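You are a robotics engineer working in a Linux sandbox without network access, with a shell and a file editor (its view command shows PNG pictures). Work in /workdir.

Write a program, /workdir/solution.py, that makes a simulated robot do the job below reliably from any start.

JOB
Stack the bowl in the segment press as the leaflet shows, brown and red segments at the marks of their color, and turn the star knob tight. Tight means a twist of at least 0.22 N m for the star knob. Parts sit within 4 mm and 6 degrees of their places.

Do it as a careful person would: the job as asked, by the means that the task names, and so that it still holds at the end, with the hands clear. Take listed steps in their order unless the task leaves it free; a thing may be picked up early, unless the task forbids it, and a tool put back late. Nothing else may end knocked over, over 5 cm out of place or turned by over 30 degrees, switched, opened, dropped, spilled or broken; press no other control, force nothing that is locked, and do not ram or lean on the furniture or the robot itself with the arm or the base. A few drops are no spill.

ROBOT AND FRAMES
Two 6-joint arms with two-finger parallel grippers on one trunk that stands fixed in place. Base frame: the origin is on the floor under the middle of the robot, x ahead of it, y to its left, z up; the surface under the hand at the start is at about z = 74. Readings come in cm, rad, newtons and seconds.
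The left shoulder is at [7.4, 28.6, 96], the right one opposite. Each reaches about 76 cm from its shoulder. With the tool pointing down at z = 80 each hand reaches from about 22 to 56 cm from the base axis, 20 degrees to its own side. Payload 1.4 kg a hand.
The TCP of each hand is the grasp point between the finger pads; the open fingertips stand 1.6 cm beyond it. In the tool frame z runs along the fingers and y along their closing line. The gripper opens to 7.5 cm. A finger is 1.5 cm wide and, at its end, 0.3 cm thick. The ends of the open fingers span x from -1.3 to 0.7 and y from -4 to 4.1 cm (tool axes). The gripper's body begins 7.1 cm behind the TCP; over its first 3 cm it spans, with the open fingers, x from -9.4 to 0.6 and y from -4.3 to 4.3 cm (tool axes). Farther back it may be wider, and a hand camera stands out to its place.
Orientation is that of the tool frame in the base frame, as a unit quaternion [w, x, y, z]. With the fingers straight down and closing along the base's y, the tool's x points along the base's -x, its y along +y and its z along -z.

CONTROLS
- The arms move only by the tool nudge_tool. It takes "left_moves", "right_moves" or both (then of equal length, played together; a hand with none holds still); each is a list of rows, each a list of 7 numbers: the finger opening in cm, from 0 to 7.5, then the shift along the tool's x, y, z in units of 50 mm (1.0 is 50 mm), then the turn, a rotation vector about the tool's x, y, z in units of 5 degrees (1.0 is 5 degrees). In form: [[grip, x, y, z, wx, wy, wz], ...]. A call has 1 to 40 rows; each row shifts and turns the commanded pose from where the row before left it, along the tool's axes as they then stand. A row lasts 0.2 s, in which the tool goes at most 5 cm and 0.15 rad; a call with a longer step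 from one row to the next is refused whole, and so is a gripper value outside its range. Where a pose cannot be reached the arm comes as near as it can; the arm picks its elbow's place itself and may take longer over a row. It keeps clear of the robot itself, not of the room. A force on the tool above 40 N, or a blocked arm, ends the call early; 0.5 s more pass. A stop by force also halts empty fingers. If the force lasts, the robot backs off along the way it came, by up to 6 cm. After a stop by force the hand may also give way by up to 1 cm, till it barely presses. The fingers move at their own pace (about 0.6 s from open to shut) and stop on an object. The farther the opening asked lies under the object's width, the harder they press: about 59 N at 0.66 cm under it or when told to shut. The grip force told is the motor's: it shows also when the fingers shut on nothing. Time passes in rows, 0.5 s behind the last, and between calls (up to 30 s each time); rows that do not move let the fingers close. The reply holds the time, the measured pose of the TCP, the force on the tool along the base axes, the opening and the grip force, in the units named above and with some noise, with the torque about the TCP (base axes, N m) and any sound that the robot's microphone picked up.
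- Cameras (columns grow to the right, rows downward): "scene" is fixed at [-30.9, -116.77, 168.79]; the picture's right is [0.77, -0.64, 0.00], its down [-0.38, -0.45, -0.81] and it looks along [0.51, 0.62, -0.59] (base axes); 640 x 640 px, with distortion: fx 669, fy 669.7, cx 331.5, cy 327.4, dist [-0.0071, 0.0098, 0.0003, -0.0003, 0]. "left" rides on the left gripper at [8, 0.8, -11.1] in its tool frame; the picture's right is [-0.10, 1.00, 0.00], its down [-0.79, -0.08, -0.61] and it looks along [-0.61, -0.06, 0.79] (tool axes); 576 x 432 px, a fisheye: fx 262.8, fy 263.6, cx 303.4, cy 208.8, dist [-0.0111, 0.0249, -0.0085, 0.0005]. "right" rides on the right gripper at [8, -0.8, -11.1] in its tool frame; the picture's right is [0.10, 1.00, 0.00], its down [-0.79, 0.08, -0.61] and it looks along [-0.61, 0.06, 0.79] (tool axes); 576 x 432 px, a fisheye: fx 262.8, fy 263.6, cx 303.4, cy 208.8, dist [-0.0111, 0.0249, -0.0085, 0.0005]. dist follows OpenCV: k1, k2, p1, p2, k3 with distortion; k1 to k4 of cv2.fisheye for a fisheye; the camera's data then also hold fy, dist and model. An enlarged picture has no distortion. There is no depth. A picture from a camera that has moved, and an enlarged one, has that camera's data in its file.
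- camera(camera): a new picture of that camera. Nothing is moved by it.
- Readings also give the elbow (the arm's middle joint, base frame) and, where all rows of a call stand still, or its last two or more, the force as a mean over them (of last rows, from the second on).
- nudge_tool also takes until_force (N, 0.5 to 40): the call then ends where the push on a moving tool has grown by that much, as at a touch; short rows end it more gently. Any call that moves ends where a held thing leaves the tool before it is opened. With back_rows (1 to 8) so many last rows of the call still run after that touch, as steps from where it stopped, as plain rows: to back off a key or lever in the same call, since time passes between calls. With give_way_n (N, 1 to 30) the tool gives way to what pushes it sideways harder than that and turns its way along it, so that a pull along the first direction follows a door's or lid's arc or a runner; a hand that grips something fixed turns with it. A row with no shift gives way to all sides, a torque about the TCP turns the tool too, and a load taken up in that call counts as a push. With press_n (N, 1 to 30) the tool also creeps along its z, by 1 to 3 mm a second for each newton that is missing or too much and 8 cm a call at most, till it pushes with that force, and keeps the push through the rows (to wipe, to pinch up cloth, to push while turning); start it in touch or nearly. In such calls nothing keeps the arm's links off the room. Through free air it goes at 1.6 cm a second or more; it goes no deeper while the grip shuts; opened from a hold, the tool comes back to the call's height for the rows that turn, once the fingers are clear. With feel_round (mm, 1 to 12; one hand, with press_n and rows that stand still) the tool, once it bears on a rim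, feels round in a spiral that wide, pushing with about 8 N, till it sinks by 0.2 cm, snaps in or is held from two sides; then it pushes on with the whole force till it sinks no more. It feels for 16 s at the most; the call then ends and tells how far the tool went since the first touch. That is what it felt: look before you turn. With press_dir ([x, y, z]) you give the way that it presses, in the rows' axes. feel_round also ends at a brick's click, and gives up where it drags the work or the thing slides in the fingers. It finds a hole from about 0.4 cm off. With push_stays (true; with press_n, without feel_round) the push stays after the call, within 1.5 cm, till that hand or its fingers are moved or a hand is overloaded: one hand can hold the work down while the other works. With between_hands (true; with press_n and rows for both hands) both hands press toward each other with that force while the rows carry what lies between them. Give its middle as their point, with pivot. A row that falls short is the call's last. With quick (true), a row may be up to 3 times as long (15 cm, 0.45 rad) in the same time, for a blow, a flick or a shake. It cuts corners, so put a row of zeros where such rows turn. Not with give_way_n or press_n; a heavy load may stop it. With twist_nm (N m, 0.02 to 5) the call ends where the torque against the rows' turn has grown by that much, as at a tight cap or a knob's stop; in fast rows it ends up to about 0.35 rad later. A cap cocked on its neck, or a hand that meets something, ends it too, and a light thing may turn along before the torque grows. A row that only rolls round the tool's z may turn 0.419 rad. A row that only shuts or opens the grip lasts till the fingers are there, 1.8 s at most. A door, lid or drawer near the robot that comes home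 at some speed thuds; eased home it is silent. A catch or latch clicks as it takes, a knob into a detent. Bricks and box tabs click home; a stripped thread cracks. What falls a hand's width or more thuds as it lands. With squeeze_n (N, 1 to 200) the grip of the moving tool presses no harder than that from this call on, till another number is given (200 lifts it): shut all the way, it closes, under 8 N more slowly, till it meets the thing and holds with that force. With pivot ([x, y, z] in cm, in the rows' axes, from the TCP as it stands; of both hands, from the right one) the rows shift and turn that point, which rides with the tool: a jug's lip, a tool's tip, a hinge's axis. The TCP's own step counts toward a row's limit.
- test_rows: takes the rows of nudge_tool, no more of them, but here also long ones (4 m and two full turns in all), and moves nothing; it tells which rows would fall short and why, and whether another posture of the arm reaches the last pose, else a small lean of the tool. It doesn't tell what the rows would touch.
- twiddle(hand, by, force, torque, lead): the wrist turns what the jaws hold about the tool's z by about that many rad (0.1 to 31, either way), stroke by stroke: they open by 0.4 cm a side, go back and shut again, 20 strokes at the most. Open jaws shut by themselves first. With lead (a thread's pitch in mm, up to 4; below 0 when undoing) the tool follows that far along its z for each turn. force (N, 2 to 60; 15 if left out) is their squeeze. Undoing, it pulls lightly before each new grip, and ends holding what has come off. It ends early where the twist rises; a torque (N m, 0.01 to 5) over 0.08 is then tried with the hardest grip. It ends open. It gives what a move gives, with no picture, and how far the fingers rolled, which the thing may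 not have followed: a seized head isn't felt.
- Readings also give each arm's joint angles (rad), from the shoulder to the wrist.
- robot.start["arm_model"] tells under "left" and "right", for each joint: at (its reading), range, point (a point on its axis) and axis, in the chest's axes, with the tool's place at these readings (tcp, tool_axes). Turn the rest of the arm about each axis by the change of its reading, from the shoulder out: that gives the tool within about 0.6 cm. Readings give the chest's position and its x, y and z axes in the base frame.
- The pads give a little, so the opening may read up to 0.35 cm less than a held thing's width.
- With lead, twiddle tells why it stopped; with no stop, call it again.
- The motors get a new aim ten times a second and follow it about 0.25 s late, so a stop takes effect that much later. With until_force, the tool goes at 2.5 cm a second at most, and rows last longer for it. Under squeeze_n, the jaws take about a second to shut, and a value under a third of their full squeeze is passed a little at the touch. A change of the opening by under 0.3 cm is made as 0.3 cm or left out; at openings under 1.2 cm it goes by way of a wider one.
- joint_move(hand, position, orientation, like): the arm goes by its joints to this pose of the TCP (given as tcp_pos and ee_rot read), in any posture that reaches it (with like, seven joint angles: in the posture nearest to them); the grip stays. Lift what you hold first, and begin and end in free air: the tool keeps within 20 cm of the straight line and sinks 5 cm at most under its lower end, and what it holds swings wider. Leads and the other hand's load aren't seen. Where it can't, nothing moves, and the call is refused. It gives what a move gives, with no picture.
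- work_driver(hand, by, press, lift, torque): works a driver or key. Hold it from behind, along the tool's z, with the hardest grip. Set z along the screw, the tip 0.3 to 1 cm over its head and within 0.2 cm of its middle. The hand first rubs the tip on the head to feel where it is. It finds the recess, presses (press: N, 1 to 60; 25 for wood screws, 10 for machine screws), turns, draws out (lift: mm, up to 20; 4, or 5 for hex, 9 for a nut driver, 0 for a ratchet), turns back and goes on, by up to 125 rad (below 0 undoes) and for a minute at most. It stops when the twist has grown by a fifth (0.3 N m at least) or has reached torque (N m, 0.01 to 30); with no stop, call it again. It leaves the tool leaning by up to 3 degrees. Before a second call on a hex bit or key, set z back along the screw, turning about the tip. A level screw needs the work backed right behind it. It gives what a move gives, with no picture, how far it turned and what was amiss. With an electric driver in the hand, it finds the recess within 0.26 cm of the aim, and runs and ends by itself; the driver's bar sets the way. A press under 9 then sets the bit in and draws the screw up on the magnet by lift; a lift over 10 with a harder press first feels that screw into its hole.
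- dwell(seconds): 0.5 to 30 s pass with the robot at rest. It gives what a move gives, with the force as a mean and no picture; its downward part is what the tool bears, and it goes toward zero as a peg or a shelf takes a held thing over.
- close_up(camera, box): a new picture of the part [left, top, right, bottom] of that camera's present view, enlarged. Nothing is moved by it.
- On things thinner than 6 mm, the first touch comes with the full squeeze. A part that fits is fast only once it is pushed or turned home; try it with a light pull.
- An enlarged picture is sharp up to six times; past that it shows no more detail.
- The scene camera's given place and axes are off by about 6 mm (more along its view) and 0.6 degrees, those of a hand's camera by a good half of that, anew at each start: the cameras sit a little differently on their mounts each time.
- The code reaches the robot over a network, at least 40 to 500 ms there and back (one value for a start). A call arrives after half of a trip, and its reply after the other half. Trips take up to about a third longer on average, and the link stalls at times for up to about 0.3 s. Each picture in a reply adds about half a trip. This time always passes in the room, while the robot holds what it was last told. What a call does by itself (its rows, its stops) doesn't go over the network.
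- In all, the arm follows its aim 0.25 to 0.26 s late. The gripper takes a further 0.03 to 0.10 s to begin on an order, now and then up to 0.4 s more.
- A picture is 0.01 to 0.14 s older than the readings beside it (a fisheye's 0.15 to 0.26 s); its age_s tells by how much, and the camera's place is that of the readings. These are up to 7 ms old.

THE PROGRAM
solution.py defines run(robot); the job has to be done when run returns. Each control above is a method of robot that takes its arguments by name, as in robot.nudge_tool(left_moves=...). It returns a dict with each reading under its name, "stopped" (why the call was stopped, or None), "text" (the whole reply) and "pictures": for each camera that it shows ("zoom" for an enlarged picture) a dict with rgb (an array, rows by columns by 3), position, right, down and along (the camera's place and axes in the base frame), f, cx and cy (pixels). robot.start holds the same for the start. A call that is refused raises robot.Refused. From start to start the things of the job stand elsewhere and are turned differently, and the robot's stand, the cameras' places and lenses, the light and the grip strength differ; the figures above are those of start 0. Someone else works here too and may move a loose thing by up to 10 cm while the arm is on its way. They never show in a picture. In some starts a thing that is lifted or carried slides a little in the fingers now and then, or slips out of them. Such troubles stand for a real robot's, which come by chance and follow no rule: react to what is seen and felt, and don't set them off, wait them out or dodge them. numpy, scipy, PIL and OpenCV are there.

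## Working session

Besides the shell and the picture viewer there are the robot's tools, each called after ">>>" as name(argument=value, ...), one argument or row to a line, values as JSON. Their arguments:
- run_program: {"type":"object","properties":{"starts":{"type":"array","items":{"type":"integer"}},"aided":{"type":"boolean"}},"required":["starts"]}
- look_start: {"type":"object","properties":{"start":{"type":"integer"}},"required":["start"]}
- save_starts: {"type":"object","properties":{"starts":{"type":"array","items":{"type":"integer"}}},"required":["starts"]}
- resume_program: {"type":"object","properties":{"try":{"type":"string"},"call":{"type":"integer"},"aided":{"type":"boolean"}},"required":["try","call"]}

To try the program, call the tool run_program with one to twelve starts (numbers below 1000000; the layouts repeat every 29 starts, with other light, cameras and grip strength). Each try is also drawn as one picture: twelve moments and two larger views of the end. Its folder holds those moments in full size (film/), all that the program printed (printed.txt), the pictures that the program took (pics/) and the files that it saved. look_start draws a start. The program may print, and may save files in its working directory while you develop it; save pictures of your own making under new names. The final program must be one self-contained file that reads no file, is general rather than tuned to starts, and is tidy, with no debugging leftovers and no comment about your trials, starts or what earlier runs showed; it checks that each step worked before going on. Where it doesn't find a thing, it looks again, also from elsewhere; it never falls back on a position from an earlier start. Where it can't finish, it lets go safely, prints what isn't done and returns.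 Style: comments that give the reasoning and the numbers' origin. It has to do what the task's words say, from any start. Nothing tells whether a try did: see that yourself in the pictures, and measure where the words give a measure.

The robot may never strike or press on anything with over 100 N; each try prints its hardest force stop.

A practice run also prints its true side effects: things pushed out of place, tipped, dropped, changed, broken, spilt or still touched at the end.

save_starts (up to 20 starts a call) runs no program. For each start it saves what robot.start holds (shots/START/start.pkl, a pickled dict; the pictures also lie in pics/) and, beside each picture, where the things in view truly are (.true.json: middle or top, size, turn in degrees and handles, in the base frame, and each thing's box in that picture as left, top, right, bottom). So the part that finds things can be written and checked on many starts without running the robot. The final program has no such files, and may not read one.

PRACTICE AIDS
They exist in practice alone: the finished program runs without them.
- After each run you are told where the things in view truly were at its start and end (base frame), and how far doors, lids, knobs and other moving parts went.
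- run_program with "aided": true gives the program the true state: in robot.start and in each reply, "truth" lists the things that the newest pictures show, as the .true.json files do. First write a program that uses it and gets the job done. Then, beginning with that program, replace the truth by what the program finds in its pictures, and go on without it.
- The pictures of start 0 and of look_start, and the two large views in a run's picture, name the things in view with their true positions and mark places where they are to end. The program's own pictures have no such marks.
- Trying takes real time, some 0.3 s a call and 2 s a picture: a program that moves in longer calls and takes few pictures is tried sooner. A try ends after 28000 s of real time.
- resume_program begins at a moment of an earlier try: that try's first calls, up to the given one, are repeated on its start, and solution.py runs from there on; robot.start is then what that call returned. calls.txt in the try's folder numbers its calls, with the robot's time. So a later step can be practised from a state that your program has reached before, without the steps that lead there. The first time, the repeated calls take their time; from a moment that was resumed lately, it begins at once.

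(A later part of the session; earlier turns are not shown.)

```bash
cd /workdir; ls dev dev/src; wc -l dev/src/*
```

```text
dev:
ba.py
base0.py
both.sh
build.py
calibrated.pkl
cam0.py
exp1.py
fingerfit.py
hook.py
hook0.py
kin0.py
mont.py
mounts.pkl
partfit.py
pressfit.py
replay.py
sightings.pkl
src
t_cal.py
t_cal2.py
t_cal3.py
t_col.py
t_dbg.py
t_find.py
t_hand.py
t_parts.py
t_plan.py
t_press.py
t_why.py
tools.py
w_world.py

dev/src:
10_geometry.py
20_shapes.py
30_view.py
35_press.py
37_parts.py
38_find.py
40_chain.py
45_hand.py
50_arm.py
55_room.py
60_plan.py
70_sight.py
80_job.py
    83 dev/src/10_geometry.py
   118 dev/src/20_shapes.py
   239 dev/src/30_view.py
    87 dev/src/35_press.py
   120 dev/src/37_parts.py
   271 dev/src/38_find.py
   104 dev/src/40_chain.py
    39 dev/src/45_hand.py
   250 dev/src/50_arm.py
   120 dev/src/55_room.py
   176 dev/src/60_plan.py
   211 dev/src/70_sight.py
   175 dev/src/80_job.py
  1993 total
```

```bash
cd /workdir/dev; cat src/80_job*; cat hook.py; cat build.py
```

```text
# ---------------------------------------------------------------------------------------------
# The job: carrying the parts to their seats in the leaflet's order.
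# ---------------------------------------------------------------------------------------------
def leaflet():
    """The seats, step by step. Heights add up from the parts' own; a ring meets the spider's step at its rim."""
    pockets = [Seat(kind, FLOOR, 6.69, angle, DIVIDER_TOP)
               for kind, angle in zip([PADAUK, MAPLE, WALNUT, MAPLE] * 3, POCKETS)]
    rings = [[Seat(kind, 4.8 + 1.9 * level, rim=5.75 + 1.93 * level)] for level, kind in enumerate(RINGS)]
    return [pockets[::2], pockets[1::2], [Seat(SPIDER, BOSS_TOP, angle=60 * DEG)], *rings,
            [Seat(DISC, 10.5)], [Seat(WASHER, 13.5)], [Seat(KNOB, 15.0)]]


class Job(Lookout):
    def __init__(self, robot):
        super().__init__(robot)
        self.steps = leaflet()

    def work(self):
        self.prepare()
        for _ in range(90):
            seats = next(filter(None, ([s for s in step if s.thing is None] for step in self.steps)), None)
            if not seats:
                return
            plan = self.choose(seats)
            grip = self.pick(plan)
            if grip is not None:
                self.put(plan, grip)
        raise Stuck("too many attempts failed")

    def choose(self, seats):
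        """The cheapest carry that serves these seats."""
        room = self.room
        for thing in room.things:
            if thing.lost and (thing.pose is not None or any(seat.kind is thing.kind for seat in seats)):
                self.hunt(thing)
        things = [t for t in room.things if t.seat is None and not t.lost and any(s.kind is t.kind for s in seats)]
        plans = []
        for effort in range(3):
            for thing in sorted(things, key=lambda t: norm((t.pose - room.press)[:2, 3]) + 20 * t.failures):
                plans.append(Plan(room, thing, [seat for seat in seats if seat.kind is thing.kind], effort))
                if effort and plans[-1].cost < np.inf:
                    break
            best = min(plans, key=lambda plan: plan.cost + 3 * plan.thing.failures, default=None)
            if best and best.cost < (np.inf if effort else 1.7 * CARRY_COST):
                return best
        raise Stuck(f"no way was found to bring a {seats[0].kind.name} to the press")

    def pick(self, plan):
        """Take the thing as planned and lift it. Returns the grip, or None if the hand stayed empty."""
        arm, thing, kind, width = plan.arm, plan.thing, plan.thing.kind, plan.pinch.width
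        thing.failures += 1
        arm.grip = width + plan.spare()[0]
        for _ in range(3):
            expected = thing.pose @ plan.grip
            if not self.travel(arm, arm.joints_for(shift(approach(kind, thing.pose, expected)) @ expected)):
                return None
            self.observe(arm, arm.look_round(), thing)
            plan.obstacles, tool = self.room.obstacles(thing), thing.pose @ plan.grip
            miss = gap(expected, tool)
            if thing.lost or norm(miss[3:]) > 0.3 or not plan.is_clear(arm, thing.pose, plan.grip, width):
                thing.failures -= 0.7
                return None
            if norm(miss[:3]) < 1.2:
                break
        away = approach(kind, thing.pose, tool)
        stopped = arm.glide(shift(2.5 * unit(away)) @ tool, still=0, free=False) or arm.glide(shift(0.25 * Z) @ tool)
        if not stopped:
            arm.settle(tool, 0.12)
            grip = inverse(thing.pose) @ arm.tool
            arm.set_grip(0.0, squeeze_n=kind.squeeze)
        if stopped or not self.holds(arm, plan):
            arm.set_grip(width + plan.spare()[0])
            arm.glide(shift(away) @ arm.tool)
            return None
        # Closing has centred the part.
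        grip = grip @ shift(-Y * carry(inverse(grip), plan.pinch.point)[1])
        arm.glide(shift(Z * HOVER) @ arm.tool)
        return grip if self.still_holds(arm, plan, grip) else None

    def holds(self, arm, plan):
        return max(plan.pinch.width - 0.9, 0.2) < arm.opening < plan.pinch.width + 0.7

    def still_holds(self, arm, plan, grip):
        if not self.holds(arm, plan):
            plan.thing.pose, plan.thing.lost = arm.tool @ inverse(grip), True
        return not plan.thing.lost

    def put(self, plan, grip):
        arm, thing, room = plan.arm, plan.thing, self.room
        grip, _ = self.see_held(arm, arm.look_round(), thing, grip, plan.pinch, True)
        seat = plan.seat
        if seat:
            goal = shift(Z * seat.arrival) @ plan.target @ grip
        else:
            goal = plan.target @ plan.grip
            T = goal @ inverse(grip)
            goal = shift(Z * (HOVER + BOARD + thing.kind.drop(T) - T[2, 3])) @ goal
        q = arm.joints_for(goal)
        if not self.travel(arm, q if arm.leeway(q) > 0.03 else arm.nearest(goal, arm.joints), thing, grip):
            if self.still_holds(arm, plan, grip):
                raise Stuck("no route")
        if not self.still_holds(arm, plan, grip):
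            return
        if seat:
            self.insert(plan, grip)
        else:
            self.lay_down(plan, grip)

    def lay_down(self, plan, grip):
        arm, thing, kind = plan.arm, plan.thing, plan.thing.kind
        view = arm.look_round()
        grip, _ = self.see_held(arm, view, thing, grip, plan.pinch, False)
        self.observe(arm, view, held=thing)
        goal = shift(Z * (BOARD + kind.drop(thing.pose) - thing.pose[2, 3])) @ arm.tool
        arm.glide(goal, 0.25, free=False)
        T = arm.tool @ inverse(grip)
        R = turn_onto(T[:3, :3] @ kind.nearest_rest(T)[0], -Z) @ T[:3, :3]
        thing.pose = pose(R, [*T[:2, 3], BOARD + kind.drop(R)])
        arm.set_grip(plan.pinch.width + plan.spare()[0])
        arm.glide(shift(approach(kind, thing.pose, arm.tool)) @ arm.tool)
        self.observe(arm, arm.look_round(), thing)
        thing.failures = 0

    def sight(self, plan, grip):
        """From one picture: the grip, and the pose that the part is to have in its seat."""
        arm, thing = plan.arm, plan.thing
        view = arm.look_round()
        grip, _ = self.see_held(arm, view, thing, grip, plan.pinch, False)
        press = self.see_press(arm, view, thing)
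        if press is None:
            raise Stuck("press not seen")
        thing.pose = arm.tool @ inverse(grip)
        return grip, thing.kind.like(press @ plan.seat.pose, thing.pose)

    def insert(self, plan, grip):
        arm, thing, kind, seat = plan.arm, plan.thing, plan.thing.kind, plan.seat
        grip, target = self.sight(plan, grip)
        for attempt in range(5):
            arm.glide(shift(Z * seat.gate) @ target @ grip)
            for _ in range(5):
                grip, target = self.sight(plan, grip)
                miss = gap(thing.pose, shift(Z * seat.gate) @ target)
                say("gate", miss * [10, 10, 10, 57, 57, 57])
                if norm(miss[:2]) < 0.06 and norm(miss[3:]) < 0.03 or not arm.correct(shift(Z * seat.gate) @ target @ grip):
                    break
            depth = min(seat.gate, 1.8)
            arm.glide(shift(Z * (seat.gate - depth - 0.15)) @ target @ grip, 0.15, free=False)
            grip, target = self.sight(plan, grip)
            miss = gap(thing.pose, shift(Z * (seat.gate - depth)) @ target)
            say("down", miss * [10, 10, 10, 57, 57, 57], arm.force)
            if miss[2] > -0.25 - 0.4 * (depth < seat.gate):
                break
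        if depth < seat.gate:
            arm.glide(shift(-0.1 * Z) @ target @ grip, 0.25, free=False)
            grip, target = self.sight(plan, grip)
            say("seat", gap(thing.pose, target) * [10, 10, 10, 57, 57, 57], arm.force)
        arm.set_grip(plan.pinch.width + plan.spare(seat)[0])
        arm.glide(shift(Z * max(HOVER, approach(kind, target, arm.tool)[2])) @ arm.tool, free=False)
        view = arm.look_round()
        thing.pose = target
        press = self.see_press(arm, view)
        fit = fit_edges(view, kind.shape, kind.like(press @ seat.pose, target), [0.4, 0.4, 0.4, 0.1, 0.1, 0.1], 12, self.room.bodies(thing))
        miss = gap(fit.pose, kind.like(press @ seat.pose, fit.pose))
        say("left", miss * [10, 10, 10, 57, 57, 57], fit.match)
        thing.pose = fit.pose
        if norm(miss[:3]) < 0.35 and norm(miss[3:]) < 0.09 or kind.radius > 3:
            thing.seat, seat.thing = inverse(press) @ fit.pose, thing


def run(robot):
    job = Job(robot)
    try:
        job.work()
    except Stuck as reason:
        print("Not done:", reason)
import pickle, time, traceback, os
np.set_printoptions(suppress=True,linewidth=200,precision=1)
LOG=[]; NZ=[0]; JOB=[None]; TRACE=open('trace.txt','w'); T0=time.process_time()
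def now(): return max(a.reply['t'] for a in JOB[0].arms) if JOB[0] else 0
def say(*a): print(f'{now():6.1f} z{NZ[0]-1}',*[np.round(x,2) if isinstance(x,float) else x for x in a],file=TRACE,flush=True)
def save_log(): pickle.dump(LOG,open('log.pkl','wb'))
def state(a): return dict(side=a.side,aim=a.aim.copy(),read=a.read.copy(),errors=a.errors.copy(),opening=a.opening,grip=a.grip,force=a.force,torque=a.reply[a.side+'_torque'],mount=a.mount.copy(),t=a.reply['t'],grey=a.grey.copy(),tool=a.tool,learnt=a.learnt.copy())
def wrapm(cls,name):
    def deco(f):
        old=getattr(cls,name); setattr(cls,name,lambda self,*a,**k:f(old,self,*a,**k))
    return deco
@wrapm(Arm,'play')
def _(old,self,rows,**o):
    before=state(self); out=old(self,rows,**o)
    LOG.append(dict(state(self),what='play',before=before,aims=np.array([r[0] for r in rows]),stopped=out,options=o))
    return out
@wrapm(Arm,'note')
def _(old,self,reply):
    old(self,reply); t=reply.get('text','')
    head=t[:t.find('t: ')] if 't: ' in t else t[:200]
    if reply.get('stopped') or any(w in t for w in('short','cannot','sound','thud','reach')): say('   !!',self.side,reply.get('stopped'),'|',' '.join(l for l in t.split('\n') if not l.startswith(('left','right','chest','t:')))[:400])
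@wrapm(Arm,'window')
def _(old,self,low,high):
    v=old(self,low,high); v.number=NZ[0]; NZ[0]+=1
    LOG.append(dict(state(self),what='view',zoom=v.number,pose=v.pose.copy(),low=low,high=high)); return v
def notefit(what,view,kind,fit,**k): LOG.append(dict(what='fit',tag=what,zoom=view.number,kind=kind,pose=inverse(view.pose)@fit.pose,match=fit.match,score=fit.score,count=fit.count,**k))
@wrapm(Arm,'find_mount')
def _(old,self):
    m=self.mount.copy(); ok=old(self); say('mount',self.side,ok,gap(m,self.mount)*[10,10,10,1000,1000,1000]); return ok
@wrapm(Gauge,'update')
def _(old,self,arm,view,fit):
    e=gap(fit.pose,self.press); old(self,arm,view,fit); notefit('press',view,'press',fit)
    if JOB[0].room.ground is None or fit.match<.55 or norm(e[:3])>.5: say('   press',arm.side,fit.match,fit.count,e*[10,10,10,57,57,57])
@wrapm(Lookout,'see_held')
def _(old,self,arm,view,thing,grip,pinch,loose):
    g,fit=old(self,arm,view,thing,grip,pinch,loose); notefit('held',view,thing.kind.name,fit); d=gap(inverse(grip),inverse(g))*[10,10,10,57,57,57]
    if loose or np.abs(d).max()>1.5 or fit.match<.4: say('   held',fit.match,fit.count,d,'open',arm.opening)
    return g,fit
@wrapm(Lookout,'refit')
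def _(old,self,view,thing,careful):
    fit=old(self,view,thing,careful); notefit('rest',view,thing.kind.name,fit); d=gap(thing.pose,thing.kind.like(fit.pose,thing.pose))*[10,10,10,57,57,57]
    if careful or fit.score<.6 or np.abs(d).max()>12: say('   refit','TARGET' if careful else '',thing.kind.name,thing.pose[:3,3],fit.score,d)
    return fit
@wrapm(Lookout,'hunt')
def _(old,self,thing):
    say('HUNT',thing.kind.name,None if thing.pose is None else thing.pose[:3,3]); old(self,thing); say('  ->',thing.lost or thing.pose[:3,3])
@wrapm(Lookout,'prepare')
def _(old,self):
    JOB[0]=self; old(self); say('press',self.room.press[:3,3],yaw_of(self.room.press)/DEG,'board',self.room.ground.pose[:2,3],self.room.ground.half)
    say('map',' '.join(f"{t.kind.name[0]}{t.kind.name.split()[-1][0]}"+('LOST' if t.lost else f"{t.pose[:2,3].round().astype(int)}t{np.degrees(np.arccos(min(1,abs(t.pose[2,2])))):.0f}") for t in self.room.things))
def lean(T): return round(float(np.degrees(np.arccos(min(1,-T[2,2])))))
@wrapm(Job,'choose')
def _(old,self,seats):
    save_log(); p=old(self,seats); t=p.thing
    say(f'PLAN {t.kind.name} {t.pose[:3,3]} {p.arm.side} -> ',f'seat {yaw_of(p.seat.pose)/DEG:.0f}' if p.seat else p.target[:2,3],f'cost {p.cost:.0f} effort {p.effort} pinch {p.pinches.index(p.pinch)} lean {lean(t.pose@p.grip)} {lean(p.target@p.grip)} cpu {time.process_time()-T0:.0f}'); return p
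@wrapm(Room,'route')
def _(old,self,arm,goal,*a):
    w=old(self,arm,goal,*a)
    if w is None: say('   NO ROUTE',arm.side,arm.tool[:3,3],arm.tool_at(goal)[:3,3])
    return w
_run=run
def run(robot):
    pickle.dump({k:v for k,v in robot.start.items()},open('start.pkl','wb'))
    try: _run(robot)
    except Exception: say(traceback.format_exc()); print(traceback.format_exc()[-600:])
    save_log(); say('END cpu',time.process_time()-T0)
"""python3 dev/build.py [extra dev files]: concatenates src/ (+ dev files) into solution.py"""
import glob,sys
parts=[open(p).read() for p in sorted(glob.glob('/workdir/dev/src/*.py'))]+[open('/workdir/dev/'+p).read() for p in sys.argv[1:]]
text='\n\n\n'.join(p.strip('\n') for p in parts)+'\n'
compile(text,'solution.py','exec'); open('/workdir/solution.py','w').write(text); print(text.count('\n'),'lines')
```

```bash
cd /workdir/dev; cat src/70_sight*
```

```text
# ---------------------------------------------------------------------------------------------
# Keeping track of the press and the parts with the hands' cameras.
# ---------------------------------------------------------------------------------------------
DOWN = np.diag([-1.0, 1, -1])  # fingers straight down, camera toward the robot


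class Stuck(Exception):
    """The job cannot go on."""


class Lookout:
    def __init__(self, robot):
        self.arms = [Arm(robot, side) for side in ("left", "right")]
        self.room, self.gauge = Room(self.arms), Gauge(self.arms)
        self.random = np.random.default_rng(0)

    def overhead(self, arm, bearing):
        """Joint angles from which the camera sees a third of the table; bearing counts outward."""
        bearing *= np.sign(arm.foot[1])
        R = turn(Z * bearing) @ turn(-Y * 12 * DEG) @ DOWN
        return arm.joints_for(pose(R, arm.foot * [1, 1, 0] + polar(16, bearing, 113) - R @ arm.mount[:3, 3]))

    def travel(self, arm, goal, thing=None, grip=None, pace=0.7):
        """Go to joint angles by a clear way, with the other arm parked. Returns whether the arm got there."""
        other = self.arms[1 - self.arms.index(arm)]
        for mover, q in ((other, self.overhead(other, 55 * DEG)), (arm, goal)):
            if mover is arm or np.abs(mover.joints - q).max() > 0.2:
                opening = max(mover.opening, mover.grip) if grip is None else mover.opening
                way = self.room.route(mover, q, opening, *((thing, grip) if mover is arm else ()))
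                if way is None or mover.follow(way, pace):
                    return False
        return True

    def vantages(self, arm, point, distance):
        """Joint angles from which the camera sees a point from about that far, the best first."""
        count, random = 3000, self.random
        toward = np.arctan2(*(point - arm.foot)[1::-1])
        sights = np.array([polar(np.sin(slant), way, -np.cos(slant)) for slant, way in zip(
            random.uniform(0, 62 * DEG, count), toward + random.normal(0, 0.6, count))])
        ranges = distance * random.uniform(0.85, 1.9, count)
        seen = arm.mount[:3, :3] @ unit([0, -0.5, 1])  # the point is to show well clear of the fingers
        tools = np.tile(np.eye(4), (count, 1, 1))
        for T, sight, roll, far in zip(tools, sights, random.uniform(-2, 2, count), ranges):
            R = turn(Z * (toward + roll)) @ DOWN
            T[:3, :3] = turn_onto(R @ seen, sight) @ R
            T[:3, 3] = point - far * sight - T[:3, :3] @ arm.mount[:3, 3]
        joints = arm.joints_for(tools)
        costs = 3 * np.abs(ranges / distance - 1) + 1.5 * (1 + sights[:, 2]) + 0.2 * np.abs(joints[:, 5])
        obstacles = self.room.obstacles()
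        for number in np.argsort(np.where(arm.leeway(joints) > 0.12, costs, np.inf)):
            if arm.leeway(joints[number]) > 0.12 and \
                    self.room.clearance(arm, joints[number], 3, obstacles, 3.5, None, 3.5) >= 3.5:
                yield joints[number]

    def visit(self, arm, point, distance, count):
        """Take the arm to several vantages that differ from each other, pausing at each."""
        visited = []
        for q in self.vantages(arm, point, distance):
            if all(norm((q - old) * [3, 2, 2, 1.5, 2, 1]) > 1.3 for old in visited) and self.travel(arm, q):
                visited.append(q)
                yield
                if len(visited) == count:
                    return

    def tiles(self, arm):
        """Six pictures that cover what the arm can see of the table, each with the readings it was taken at."""
        views = []
        for bearing in (45, 0, -45):
            if self.travel(arm, self.overhead(arm, bearing * DEG), pace=1):
                views += [arm.window([left, -1.0], [left + 1.2, 0.2]) for left in (-1.15, -0.05)]
        return views

    def prepare(self):
        """Raise the hands, find the press, calibrate both arms on it, and map the board."""
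        room = self.room
        for arm in self.arms:
            arm.anchor()
            if arm.tool[2, 3] < 98:
                arm.glide(shift(Z * (98 - arm.tool[2, 3])) @ arm.tool, 0.5)
        views = []
        for arm in self.arms:
            arm.set_grip(3.5)
            if self.travel(arm, self.overhead(arm, -20 * DEG)):
                for _ in range(3):
                    if arm.find_mount() or not self.travel(arm, arm.joints + [0.15, 0, 0, 0, 0, 0]):
                        break
            arm.grip = 0.0  # shut fingers hide the least
            views += self.tiles(arm)
        score, guess = guess_press(views, [42, 0], 55)
        if guess is None:
            raise Stuck("the press was not found")
        room.press = guess
        self.gauge.forget_press(guess)
        for arm in sorted(self.arms, key=lambda arm: norm(arm.foot - guess[:3, 3])):
            if not self.study_press(arm, 4):
                raise Stuck("the press was not recognised from close by")
        for view in views:
            view.pose = view.arm.camera_at(*view.readings)
        room.ground = Ground(views, room.press[:3, 3])
        for arm in self.arms:
            arm.grey[:] = room.ground.grey([view for view in views if view.arm is arm])
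        room.ground.trim(views)
        for kind, count in STOCK.items():
            fits = discover(views, kind, room.bodies(), room.ground)[:count]
            room.things += [Thing(kind, fit.pose) for fit in fits]
            room.things += [Thing(kind, None) for _ in range(count - len(fits))]

    def study_press(self, arm, count):
        """Look at the whole press from several sides. Returns whether it was seen."""
        room, seen = self.room, 0
        for _ in self.visit(arm, room.press[:3, 3] + 3 * Z, 33, count + 3):
            centre = room.press[:3, 3]
            view = arm.look([centre + offset for offset in (15 * X, -15 * X, 15 * Y, -15 * Y, 17 * Z)])
            fit = find_press(view, centre, 8, [(t.kind.solids, t.seat) for t in room.things if t.seat is not None])
            if fit.match > 0.5:
                self.gauge.update(arm, view, fit)
                room.move_press(self.gauge.press)
                seen += 1
            if seen == count:
                break
        return seen > 0

    def see_press(self, arm, view, held=None):
        """The press's pose in a picture taken close over it, or None."""
        room = self.room
        hiders = [t.body for t in room.things if not t.lost and t is not held] + ([held.body] if held else [])
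        spread = [0.6, 0.6, 0.6, 0.012, 0.012, 0.03]
        fit = fit_edges(view, PRESS, room.press, spread, 12, hiders)
        if fit.match < 0.6:
            others = [fit_edges(view, PRESS, T, spread, 12, hiders)
                      for T in slide_onto_edges(view, PRESS, room.press, 2, hiders)]
            fit = max([fit] + others, key=lambda fit: fit.match)
        if fit.match < 0.42 or fit.count < 100:
            return None
        self.gauge.update(arm, view, fit)
        room.move_press(self.gauge.press)
        return fit.pose

    def see_held(self, arm, view, thing, grip, pinch, loose):
        """The grip as a picture shows it. The pads square the part, but it may slide and turn between them."""
        kind, guess = thing.kind, arm.tool @ inverse(grip)
        R, lever = arm.tool[:3, :3], guess[:3, 3] - carry(arm.tool, Z * (TIP - 0.6))
        mix = np.block([[R, np.cross(R.T, lever).T], [np.zeros((3, 3)), R]])
        square = 0.15 if pinch.cost >= 6 else 0.03
        spread = mix @ np.diag(np.square([0.5, 0.15, 0.5, square, 0.2, square])) @ mix.T
        # The fingers hide only what lies behind them, and the part is partly before them.
        fingers = [(hand(arm.opening - 0.1, arm.side), arm.tool)]
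        view.blind, blind = np.zeros_like(view.blind), view.blind
        fit = fit_edges(view, kind.shape, guess, spread, 16 if loose else 8, fingers)
        if fit.match < 0.6:
            tilted = [nudged(guess, mix @ [0, 0, 0, 0, angle, 0]) for angle in (-0.5, -0.25, 0, 0.25, 0.5)]
            starts = [T for start in tilted for T in slide_onto_edges(view, kind.shape, start, 1.0, fingers, 2)]
            others = [fit_edges(view, kind.shape, T, spread, 12, fingers) for T in starts]
            fit = max([fit] + others, key=lambda other: other.match + 0.04 * (other is fit))
        view.blind = blind
        thing.pose = kind.like(fit.pose, guess) if fit.match > 0.25 else guess
        return inverse(thing.pose) @ arm.tool, fit

    def refit(self, view, thing, careful):
        """Fit a resting thing near its last pose, and failing that in any pose."""
        kind, room, point = thing.kind, self.room, thing.pose[:3, 3]
        fit = search(view, kind, point, 1.8, room.bodies(thing), room.ground, [thing.pose])
        if fit.score < (0.75 if careful else 0.55):
            other = search(view, kind, point, 2.5, room.bodies(thing), room.ground)
            fit = other if other.score > fit.score + 0.03 else fit
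        return fit

    def observe(self, arm, view, target=None, held=None):
        """Bring the loose things near the hand up to date, and find those that are not where they were."""
        room = self.room
        near = [t for t in room.things if t.seat is None and not t.lost and t is not held
                and norm(t.pose[:3, 3] - arm.tool[:3, 3]) < 14 + t.kind.radius]
        for thing in sorted(near, key=lambda t: t is not target):
            shape, hiders = thing.kind.shape, in_line(view, thing.pose[:3, 3], thing.kind.radius, room.bodies(thing))
            whole = len(shape.visible(carry(inverse(thing.pose), view.eye))[0])
            if thing is target or len(Outline(view, shape, thing.pose, hiders, 9999)) > 0.8 * whole:
                fit = self.refit(view, thing, thing is target)
                thing.lost = fit.score < 0.45
                if fit.score > 0.65 or (thing is target and not thing.lost):
                    thing.pose = thing.kind.like(fit.pose, thing.pose)
        self.recover([view])

    def recover(self, views, anywhere=False):
        """Give what the views show besides the known things to the lost ones."""
        for kind in STOCK:
            lost = [t for t in self.room.things if t.lost and t.kind is kind]
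            if lost:
                for fit in discover(views, kind, self.room.bodies(), self.room.ground, 0.6, anywhere)[:len(lost)]:
                    thing = min(lost, key=lambda t: np.inf if t.pose is None else norm((t.pose - fit.pose)[:3, 3]))
                    thing.pose, thing.lost = fit.pose, False
                    lost.remove(thing)

    def hunt(self, thing):
        """Look for a lost thing round its last place, then over the whole table."""
        if thing.pose is not None:
            point = np.r_[thing.pose[:2, 3], BOARD]
            arm = min(self.arms, key=lambda arm: norm(arm.foot - point))
            arm.grip = 0.0
            for _ in self.visit(arm, point, 30, 3):
                view = arm.look([point + polar(15, angle) for angle in POCKETS])
                for anywhere in (False, norm(point - self.room.press[:3, 3]) < 22):
                    self.recover([view], anywhere)
                if not thing.lost:
                    return
        for arm in self.arms:
            arm.grip = 0.0
            views = self.tiles(arm)
            for anywhere in (False, True):
                self.recover(views, anywhere)
            if not thing.lost:
                return
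```

```bash
cd /workdir/dev; cat src/50_arm*
```

```text
# ---------------------------------------------------------------------------------------------
# One arm: where it truly is, how it is moved, and its camera.
# ---------------------------------------------------------------------------------------------
class Arm:
    """Joint angles come in three sorts: aim is commanded, read is told, joints is what they truly are.

    errors, which the Gauge finds, holds six joint offsets, a shift of the whole arm, and for each joint the
    share of its lag (aim less read) by which its link lags further, unseen by the motor.
    """

    def __init__(self, robot, side):
        self.robot, self.side = robot, side
        self.chain = Chain(robot.start, side)
        self.errors, self.learnt = np.zeros(15), np.zeros((2, 6))
        self.note(robot.start)
        self.aim, self.grip = self.read.copy(), 7.5
        self.lens = robot.start["pictures"][side]
        self.mount = inverse(self.read_pose) @ camera_pose(self.lens)
        self.foot = self.chain.points[0]
        self.grey = np.full(3, 140.0)  # the board's colour as this camera sees it, once that is measured

    def note(self, reply):
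        w, x, y, z = reply[self.side + "_ee_rot"]
        self.read_pose = pose(Rotation.from_quat([x, y, z, w]).as_matrix(), reply[self.side + "_tcp_pos"])
        # The TCP's pose is told more finely than the joint angles are, except with the arm stretched out.
        coarse, fine = np.array(reply[self.side + "_joint angles"])[JOINTS], self.chain.backward(self.read_pose)
        self.read = fine if np.abs(np.nan_to_num(fine) - coarse).max() < 0.004 else coarse
        self.opening, self.squeeze = reply[self.side + "_opening"], reply[self.side + "_gripper_force"]
        self.force = np.array(reply.get(self.side + "_mean force", reply[self.side + "_force"]))
        self.reply = reply

    def joints_at(self, read, aim):
        return read + self.errors[:6] - self.errors[9:] * (aim - read)

    @property
    def joints(self):
        return self.joints_at(self.read, self.aim)

    def tool_at(self, q):
        return shift(self.errors[6:9]) @ self.chain.forward(q)

    def joints_for(self, tools):
        return self.chain.backward(shift(-self.errors[6:9]) @ tools)

    def leeway(self, q):
        return self.chain.leeway(q - self.errors[:6])

    def nearest(self, tool, q):
        """Joint angles near q that bring the TCP to a pose's place, leaning the tool where it has to."""
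        return self.chain.nearest(shift(-self.errors[6:9]) @ tool, q, 0.13)

    @property
    def tool(self):
        return self.tool_at(self.joints)

    def camera_at(self, read, aim):
        return self.tool_at(self.joints_at(read, aim)) @ self.mount

    @property
    def camera(self):
        return self.tool @ self.mount

    def anchor(self, aim=None):
        """Make the commanded pose known: joint_move sets it outright, while rows only add to it."""
        aim = self.aim if aim is None else aim
        T = self.chain.forward(aim)
        x, y, z, w = Rotation.from_matrix(T[:3, :3]).as_quat().tolist()
        self.note(self.robot.joint_move(hand=self.side, position=T[:3, 3].tolist(), orientation=[w, x, y, z],
                                        like=np.insert(aim, 2, 0).tolist()))
        self.aim = aim

    def rows(self, aims, pace):
        """Rows through a chain of aims, at pace times the longest step allowed, easing in and out."""
        aims = np.array([self.aim] + list(aims))
        lengths = [0.0]
        for a, b in zip(aims, aims[1:]):
            steps = np.array([self.chain.jacobian(a + t * (b - a)) @ (b - a) for t in (0, 0.33, 0.67, 1)])
            lengths.append(lengths[-1] + max(np.linalg.norm(steps[:, :3], axis=1).max() / 5,
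                                             np.linalg.norm(steps[:, 3:], axis=1).max() / 0.15, 1e-6))
        whole = lengths[-1] / (0.93 * pace)
        weights = np.r_[0.5, np.ones(int(np.ceil(whole - 1.2))), 0.5, 0.2] if whole > 2 else np.ones(int(whole) + 1)
        rows, T = [], self.chain.forward(self.aim)
        for s in np.cumsum(weights) / weights.sum() * lengths[-1]:
            aim = np.array([np.interp(s, lengths, column) for column in aims.T])
            step = inverse(T) @ self.chain.forward(aim)
            rows.append((aim, np.r_[step[:3, 3] / 5, turn_vector(step[:3, :3]) / (5 * DEG)].tolist()))
            T = T @ step
        return rows

    def play(self, rows, **options):
        """Send rows in calls of 40 at the most. Returns why the arm was stopped, if it was."""
        for first in range(0, len(rows), 40):
            batch = rows[first:first + 40]
            moves = [[float(self.grip)] + row for _, row in batch]
            self.note(self.robot.nudge_tool(**{self.side + "_moves": moves}, **options))
            self.aim = batch[-1][0]
            stopped = self.reply["stopped"]
            if stopped:
                self.anchor(self.read.copy())
                return stopped
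        return None

    def lag(self, q, way):
        """The lag that friction leaves after moving that way; the shoulder's grows with the arm's reach."""
        points = self.chain.joint_points(q)
        friction = np.array([7.5, max(0.8 * norm((points[5] - points[1])[:2]) - 4, 6), 18, 19, 16, 14])
        return (friction * way + [0, -4, -2.5, 0, 0, 0]) / 1000 + np.where(way > 0, *self.learnt)

    def follow(self, path, pace=0.7, still=2, free=True, **options):
        """Go through a list of true joint angles, leading each joint by its lag.

        After a move through free air, what the lags turned out to be is kept for the next small one.
        """
        aims, last, aim, ways = [], self.joints, self.aim, np.zeros(6)
        for q in path:
            moving = np.abs(q - last) > 0.0008
            ways = np.where(moving, np.sign(q - last), ways)
            aim = np.where(moving, q - self.errors[:6] + (1 + self.errors[9:]) * self.lag(q, ways), aim)
            aims.append(np.clip(aim, self.chain.low + 0.003, self.chain.high - 0.003))
            last = np.where(moving, q, last)
        far = np.abs(last - self.joints).max() > 0.25
        stopped = self.play(self.rows(aims, pace) + [(aims[-1], [0.0] * 6)] * still, **options)
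        if free and not stopped:
            surprise = self.aim - self.read - self.lag(last, ways)
            self.learnt += 0.7 * surprise * [ways > 0, ways < 0]
            self.learnt = np.clip(self.learnt * (0.4 if far else 1), -0.012, 0.012)
        return stopped

    def glide(self, goal, pace=0.35, **options):
        """Move the tool along a straight line, leaning it where its pose cannot be reached."""
        start, path = self.tool, [self.joints]
        step = gap(start, goal)
        for share in np.linspace(0, 1, int(norm(step[:3]) / 2.5) + 2)[1:]:
            T = nudged(start, share * step)
            q = self.joints_for(T)
            path.append(q if self.leeway(q) > 0.02 else self.nearest(T, path[-1]))
        return self.follow(path[1:], pace, **options)

    def correct(self, goal, weights=(1, 1, 0.4, 5, 5, 5)):
        """One small move toward a pose. Each joint that moves misses by some mrad, so few are moved, and
        rather those at the wrist. Returns whether a move was worth making."""
        q, weights = self.joints, np.array(weights)
        miss, J = weights * gap(self.tool, goal), weights[:, None] * self.chain.jacobian(q)
        options = []
        for chosen in np.ndindex((2,) * 6):
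            step = np.linalg.lstsq(J * chosen, miss, rcond=1e-6)[0]
            turning = np.sign(step) != np.sign(self.aim - self.read)
            scatter = np.linalg.norm(J, axis=0) * chosen * np.where(turning, 0.0025, 0.0012)
            options.append((norm(miss - J @ step) ** 2 + norm(scatter) ** 2, chosen, step))
        _, chosen, step = min(options, key=lambda option: option[0])
        if any(chosen):
            self.follow([q + step], 0.3)
        return any(chosen)

    def settle(self, goal, within, tries=3):
        for _ in range(tries):
            miss = gap(self.tool, goal)
            if norm(miss * [1, 1, 1, 5, 5, 5]) < within or not self.correct(goal, (1, 1, 1, 5, 5, 5)):
                break

    def set_grip(self, opening, **options):
        self.grip = opening
        return self.play([(self.aim, [0.0] * 6)], **options)

    def window(self, low, high):
        """An enlarged picture between two corners, given as slopes off the camera's axis."""
        f, centre, size = self.lens["f"], np.array([self.lens["cx"], self.lens["cy"]]), self.lens["rgb"].shape[1::-1]
        # The enlargement spans the box's corners after undistorting, so the box is found by iteration.
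        # The lens is close enough to an ideal fisheye for that.
        box = np.arctan([low, high])
        for _ in range(12):
            corners = np.array([[x, y] for x in box[:, 0] for y in box[:, 1]])
            angles = np.maximum(np.linalg.norm(corners, axis=1, keepdims=True), 1e-6)
            slopes = corners * np.tan(np.minimum(angles, 1.4)) / angles
            box = box + 0.7 * (np.arctan([low, high]) - np.arctan([slopes.min(0), slopes.max(0)]))
            box = np.clip(box, -centre / f, (size - centre) / f)
        reply = self.robot.close_up(camera=self.side, box=(centre + f * box).ravel().tolist())
        picture = reply["pictures"]["zoom"]
        view = View(picture["rgb"], picture["f"], [picture["cx"], picture["cy"]], self.camera, self.grey)
        view.blind = cv2.dilate(view.silhouette(hand(self.opening, self.side), self.tool, 9), np.ones((7, 7)))
        view.arm, view.readings = self, (self.read, self.aim)
        return view

    def look_round(self):
        """A wide picture of what lies under and round the fingers."""
        return self.window([-0.68, -1.0], [0.68, 0.36])

    def look(self, points, least=0.2):
        """An enlarged picture of some points."""
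        local = carry(inverse(self.camera), points)
        slopes = np.clip(local[:, :2] / np.maximum(local[:, 2:], 1), [-1.5, -1.05], [1.5, 0.4])
        middle, half = (slopes.min(0) + slopes.max(0)) / 2, max(np.ptp(slopes, axis=0).max(), least) / 2
        return self.window(middle - half, middle + half)

    def find_mount(self):
        """Find how the camera sits on the hand from the outline of the fingers, which must be empty."""
        view = self.window([-0.55, -0.55], [0.55, 0.55])
        view.pose, view.blind = self.mount, np.zeros_like(view.blind)
        shape, spread = finger_outline(self.opening), [0.5, 0.3, 0.5, 0.005, 0.005, 0.005]
        fit = max((fit_edges(view, shape, T, spread, 20, prior=np.eye(4))
                   for T in slide_onto_edges(view, shape, np.eye(4), 0.7)), key=lambda fit: fit.match)
        if fit.match > 0.7:
            self.mount = inverse(fit.pose) @ self.mount
        return fit.match > 0.7


class Gauge:
    """A Kalman filter over the errors of both arms and the press's x, y and yaw, fed with views of the press."""

    def __init__(self, arms):
        # Offsets that add up to the stated 2 to 6 degrees; the first joint has by far the most play.
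        mean = [0, 0, -0.015, -0.015, 0, 0, -0.6, 0, 0.3, 0.33, 0.04, 0.03, 0.08, 0.08, 0.1]
        spread = [0.015, 0.01, 0.015, 0.04, 0.035, 0.045, 1.2, 0.4, 0.3, 0.1, 0.03, 0.03, 0.06, 0.06, 0.06]
        self.arms, self.state = arms, np.r_[mean, mean, 0, 0, 0]
        self.covariance = np.diag(np.square(np.r_[spread, spread, 1, 1, 1]))
        for number, arm in enumerate(arms):
            arm.errors = self.state[15 * number:15 * number + 15]

    @property
    def press(self):
        return pose(turn(Z * self.state[32]), [self.state[30], self.state[31], BOARD])

    def forget_press(self, T):
        self.state[30:] = T[0, 3], T[1, 3], yaw_of(T)
        self.covariance[30:], self.covariance[:, 30:] = 0, 0
        self.covariance[30:, 30:] = np.diag([25, 25, 0.1])

    def update(self, arm, view, fit):
        """Take in a fit of the press to a view that the arm has just taken; both move to the new camera pose."""
        seen, first = inverse(view.pose) @ fit.pose, 15 * self.arms.index(arm)
        for may_have_moved in (False, True):
            T = arm.camera @ seen
            lever = np.eye(6)
            lever[:3, 3:] = np.cross(T[:3, 3] - arm.tool[:3, 3], np.eye(3))
            J = lever @ arm.chain.jacobian(arm.joints)
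            H = np.zeros((6, 33))
            H[:, first:first + 15] = np.c_[J, np.eye(6)[:, :3], -J * (arm.aim - arm.read)]
            H[[0, 1, 5], [30, 31, 32]] = -1
            # What this model of an arm leaves unexplained is about 0.8 mm and 0.2 degrees at the tool.
            noise = lever @ np.diag([0.08 ** 2] * 3 + [0.0035 ** 2] * 3) @ lever.T
            noise += np.linalg.inv(fit.information + 1e-3 * np.eye(6))
            miss, weight = gap(T, self.press), np.linalg.inv(H @ self.covariance @ H.T + noise)
            if may_have_moved or miss @ weight @ miss < 60:
                break
            self.forget_press(T)
        if miss @ weight @ miss < 100:
            gain = self.covariance @ H.T @ weight
            self.state += gain @ miss
            self.covariance -= gain @ H @ self.covariance
        view.pose, fit.pose = arm.camera, arm.camera @ seen
```

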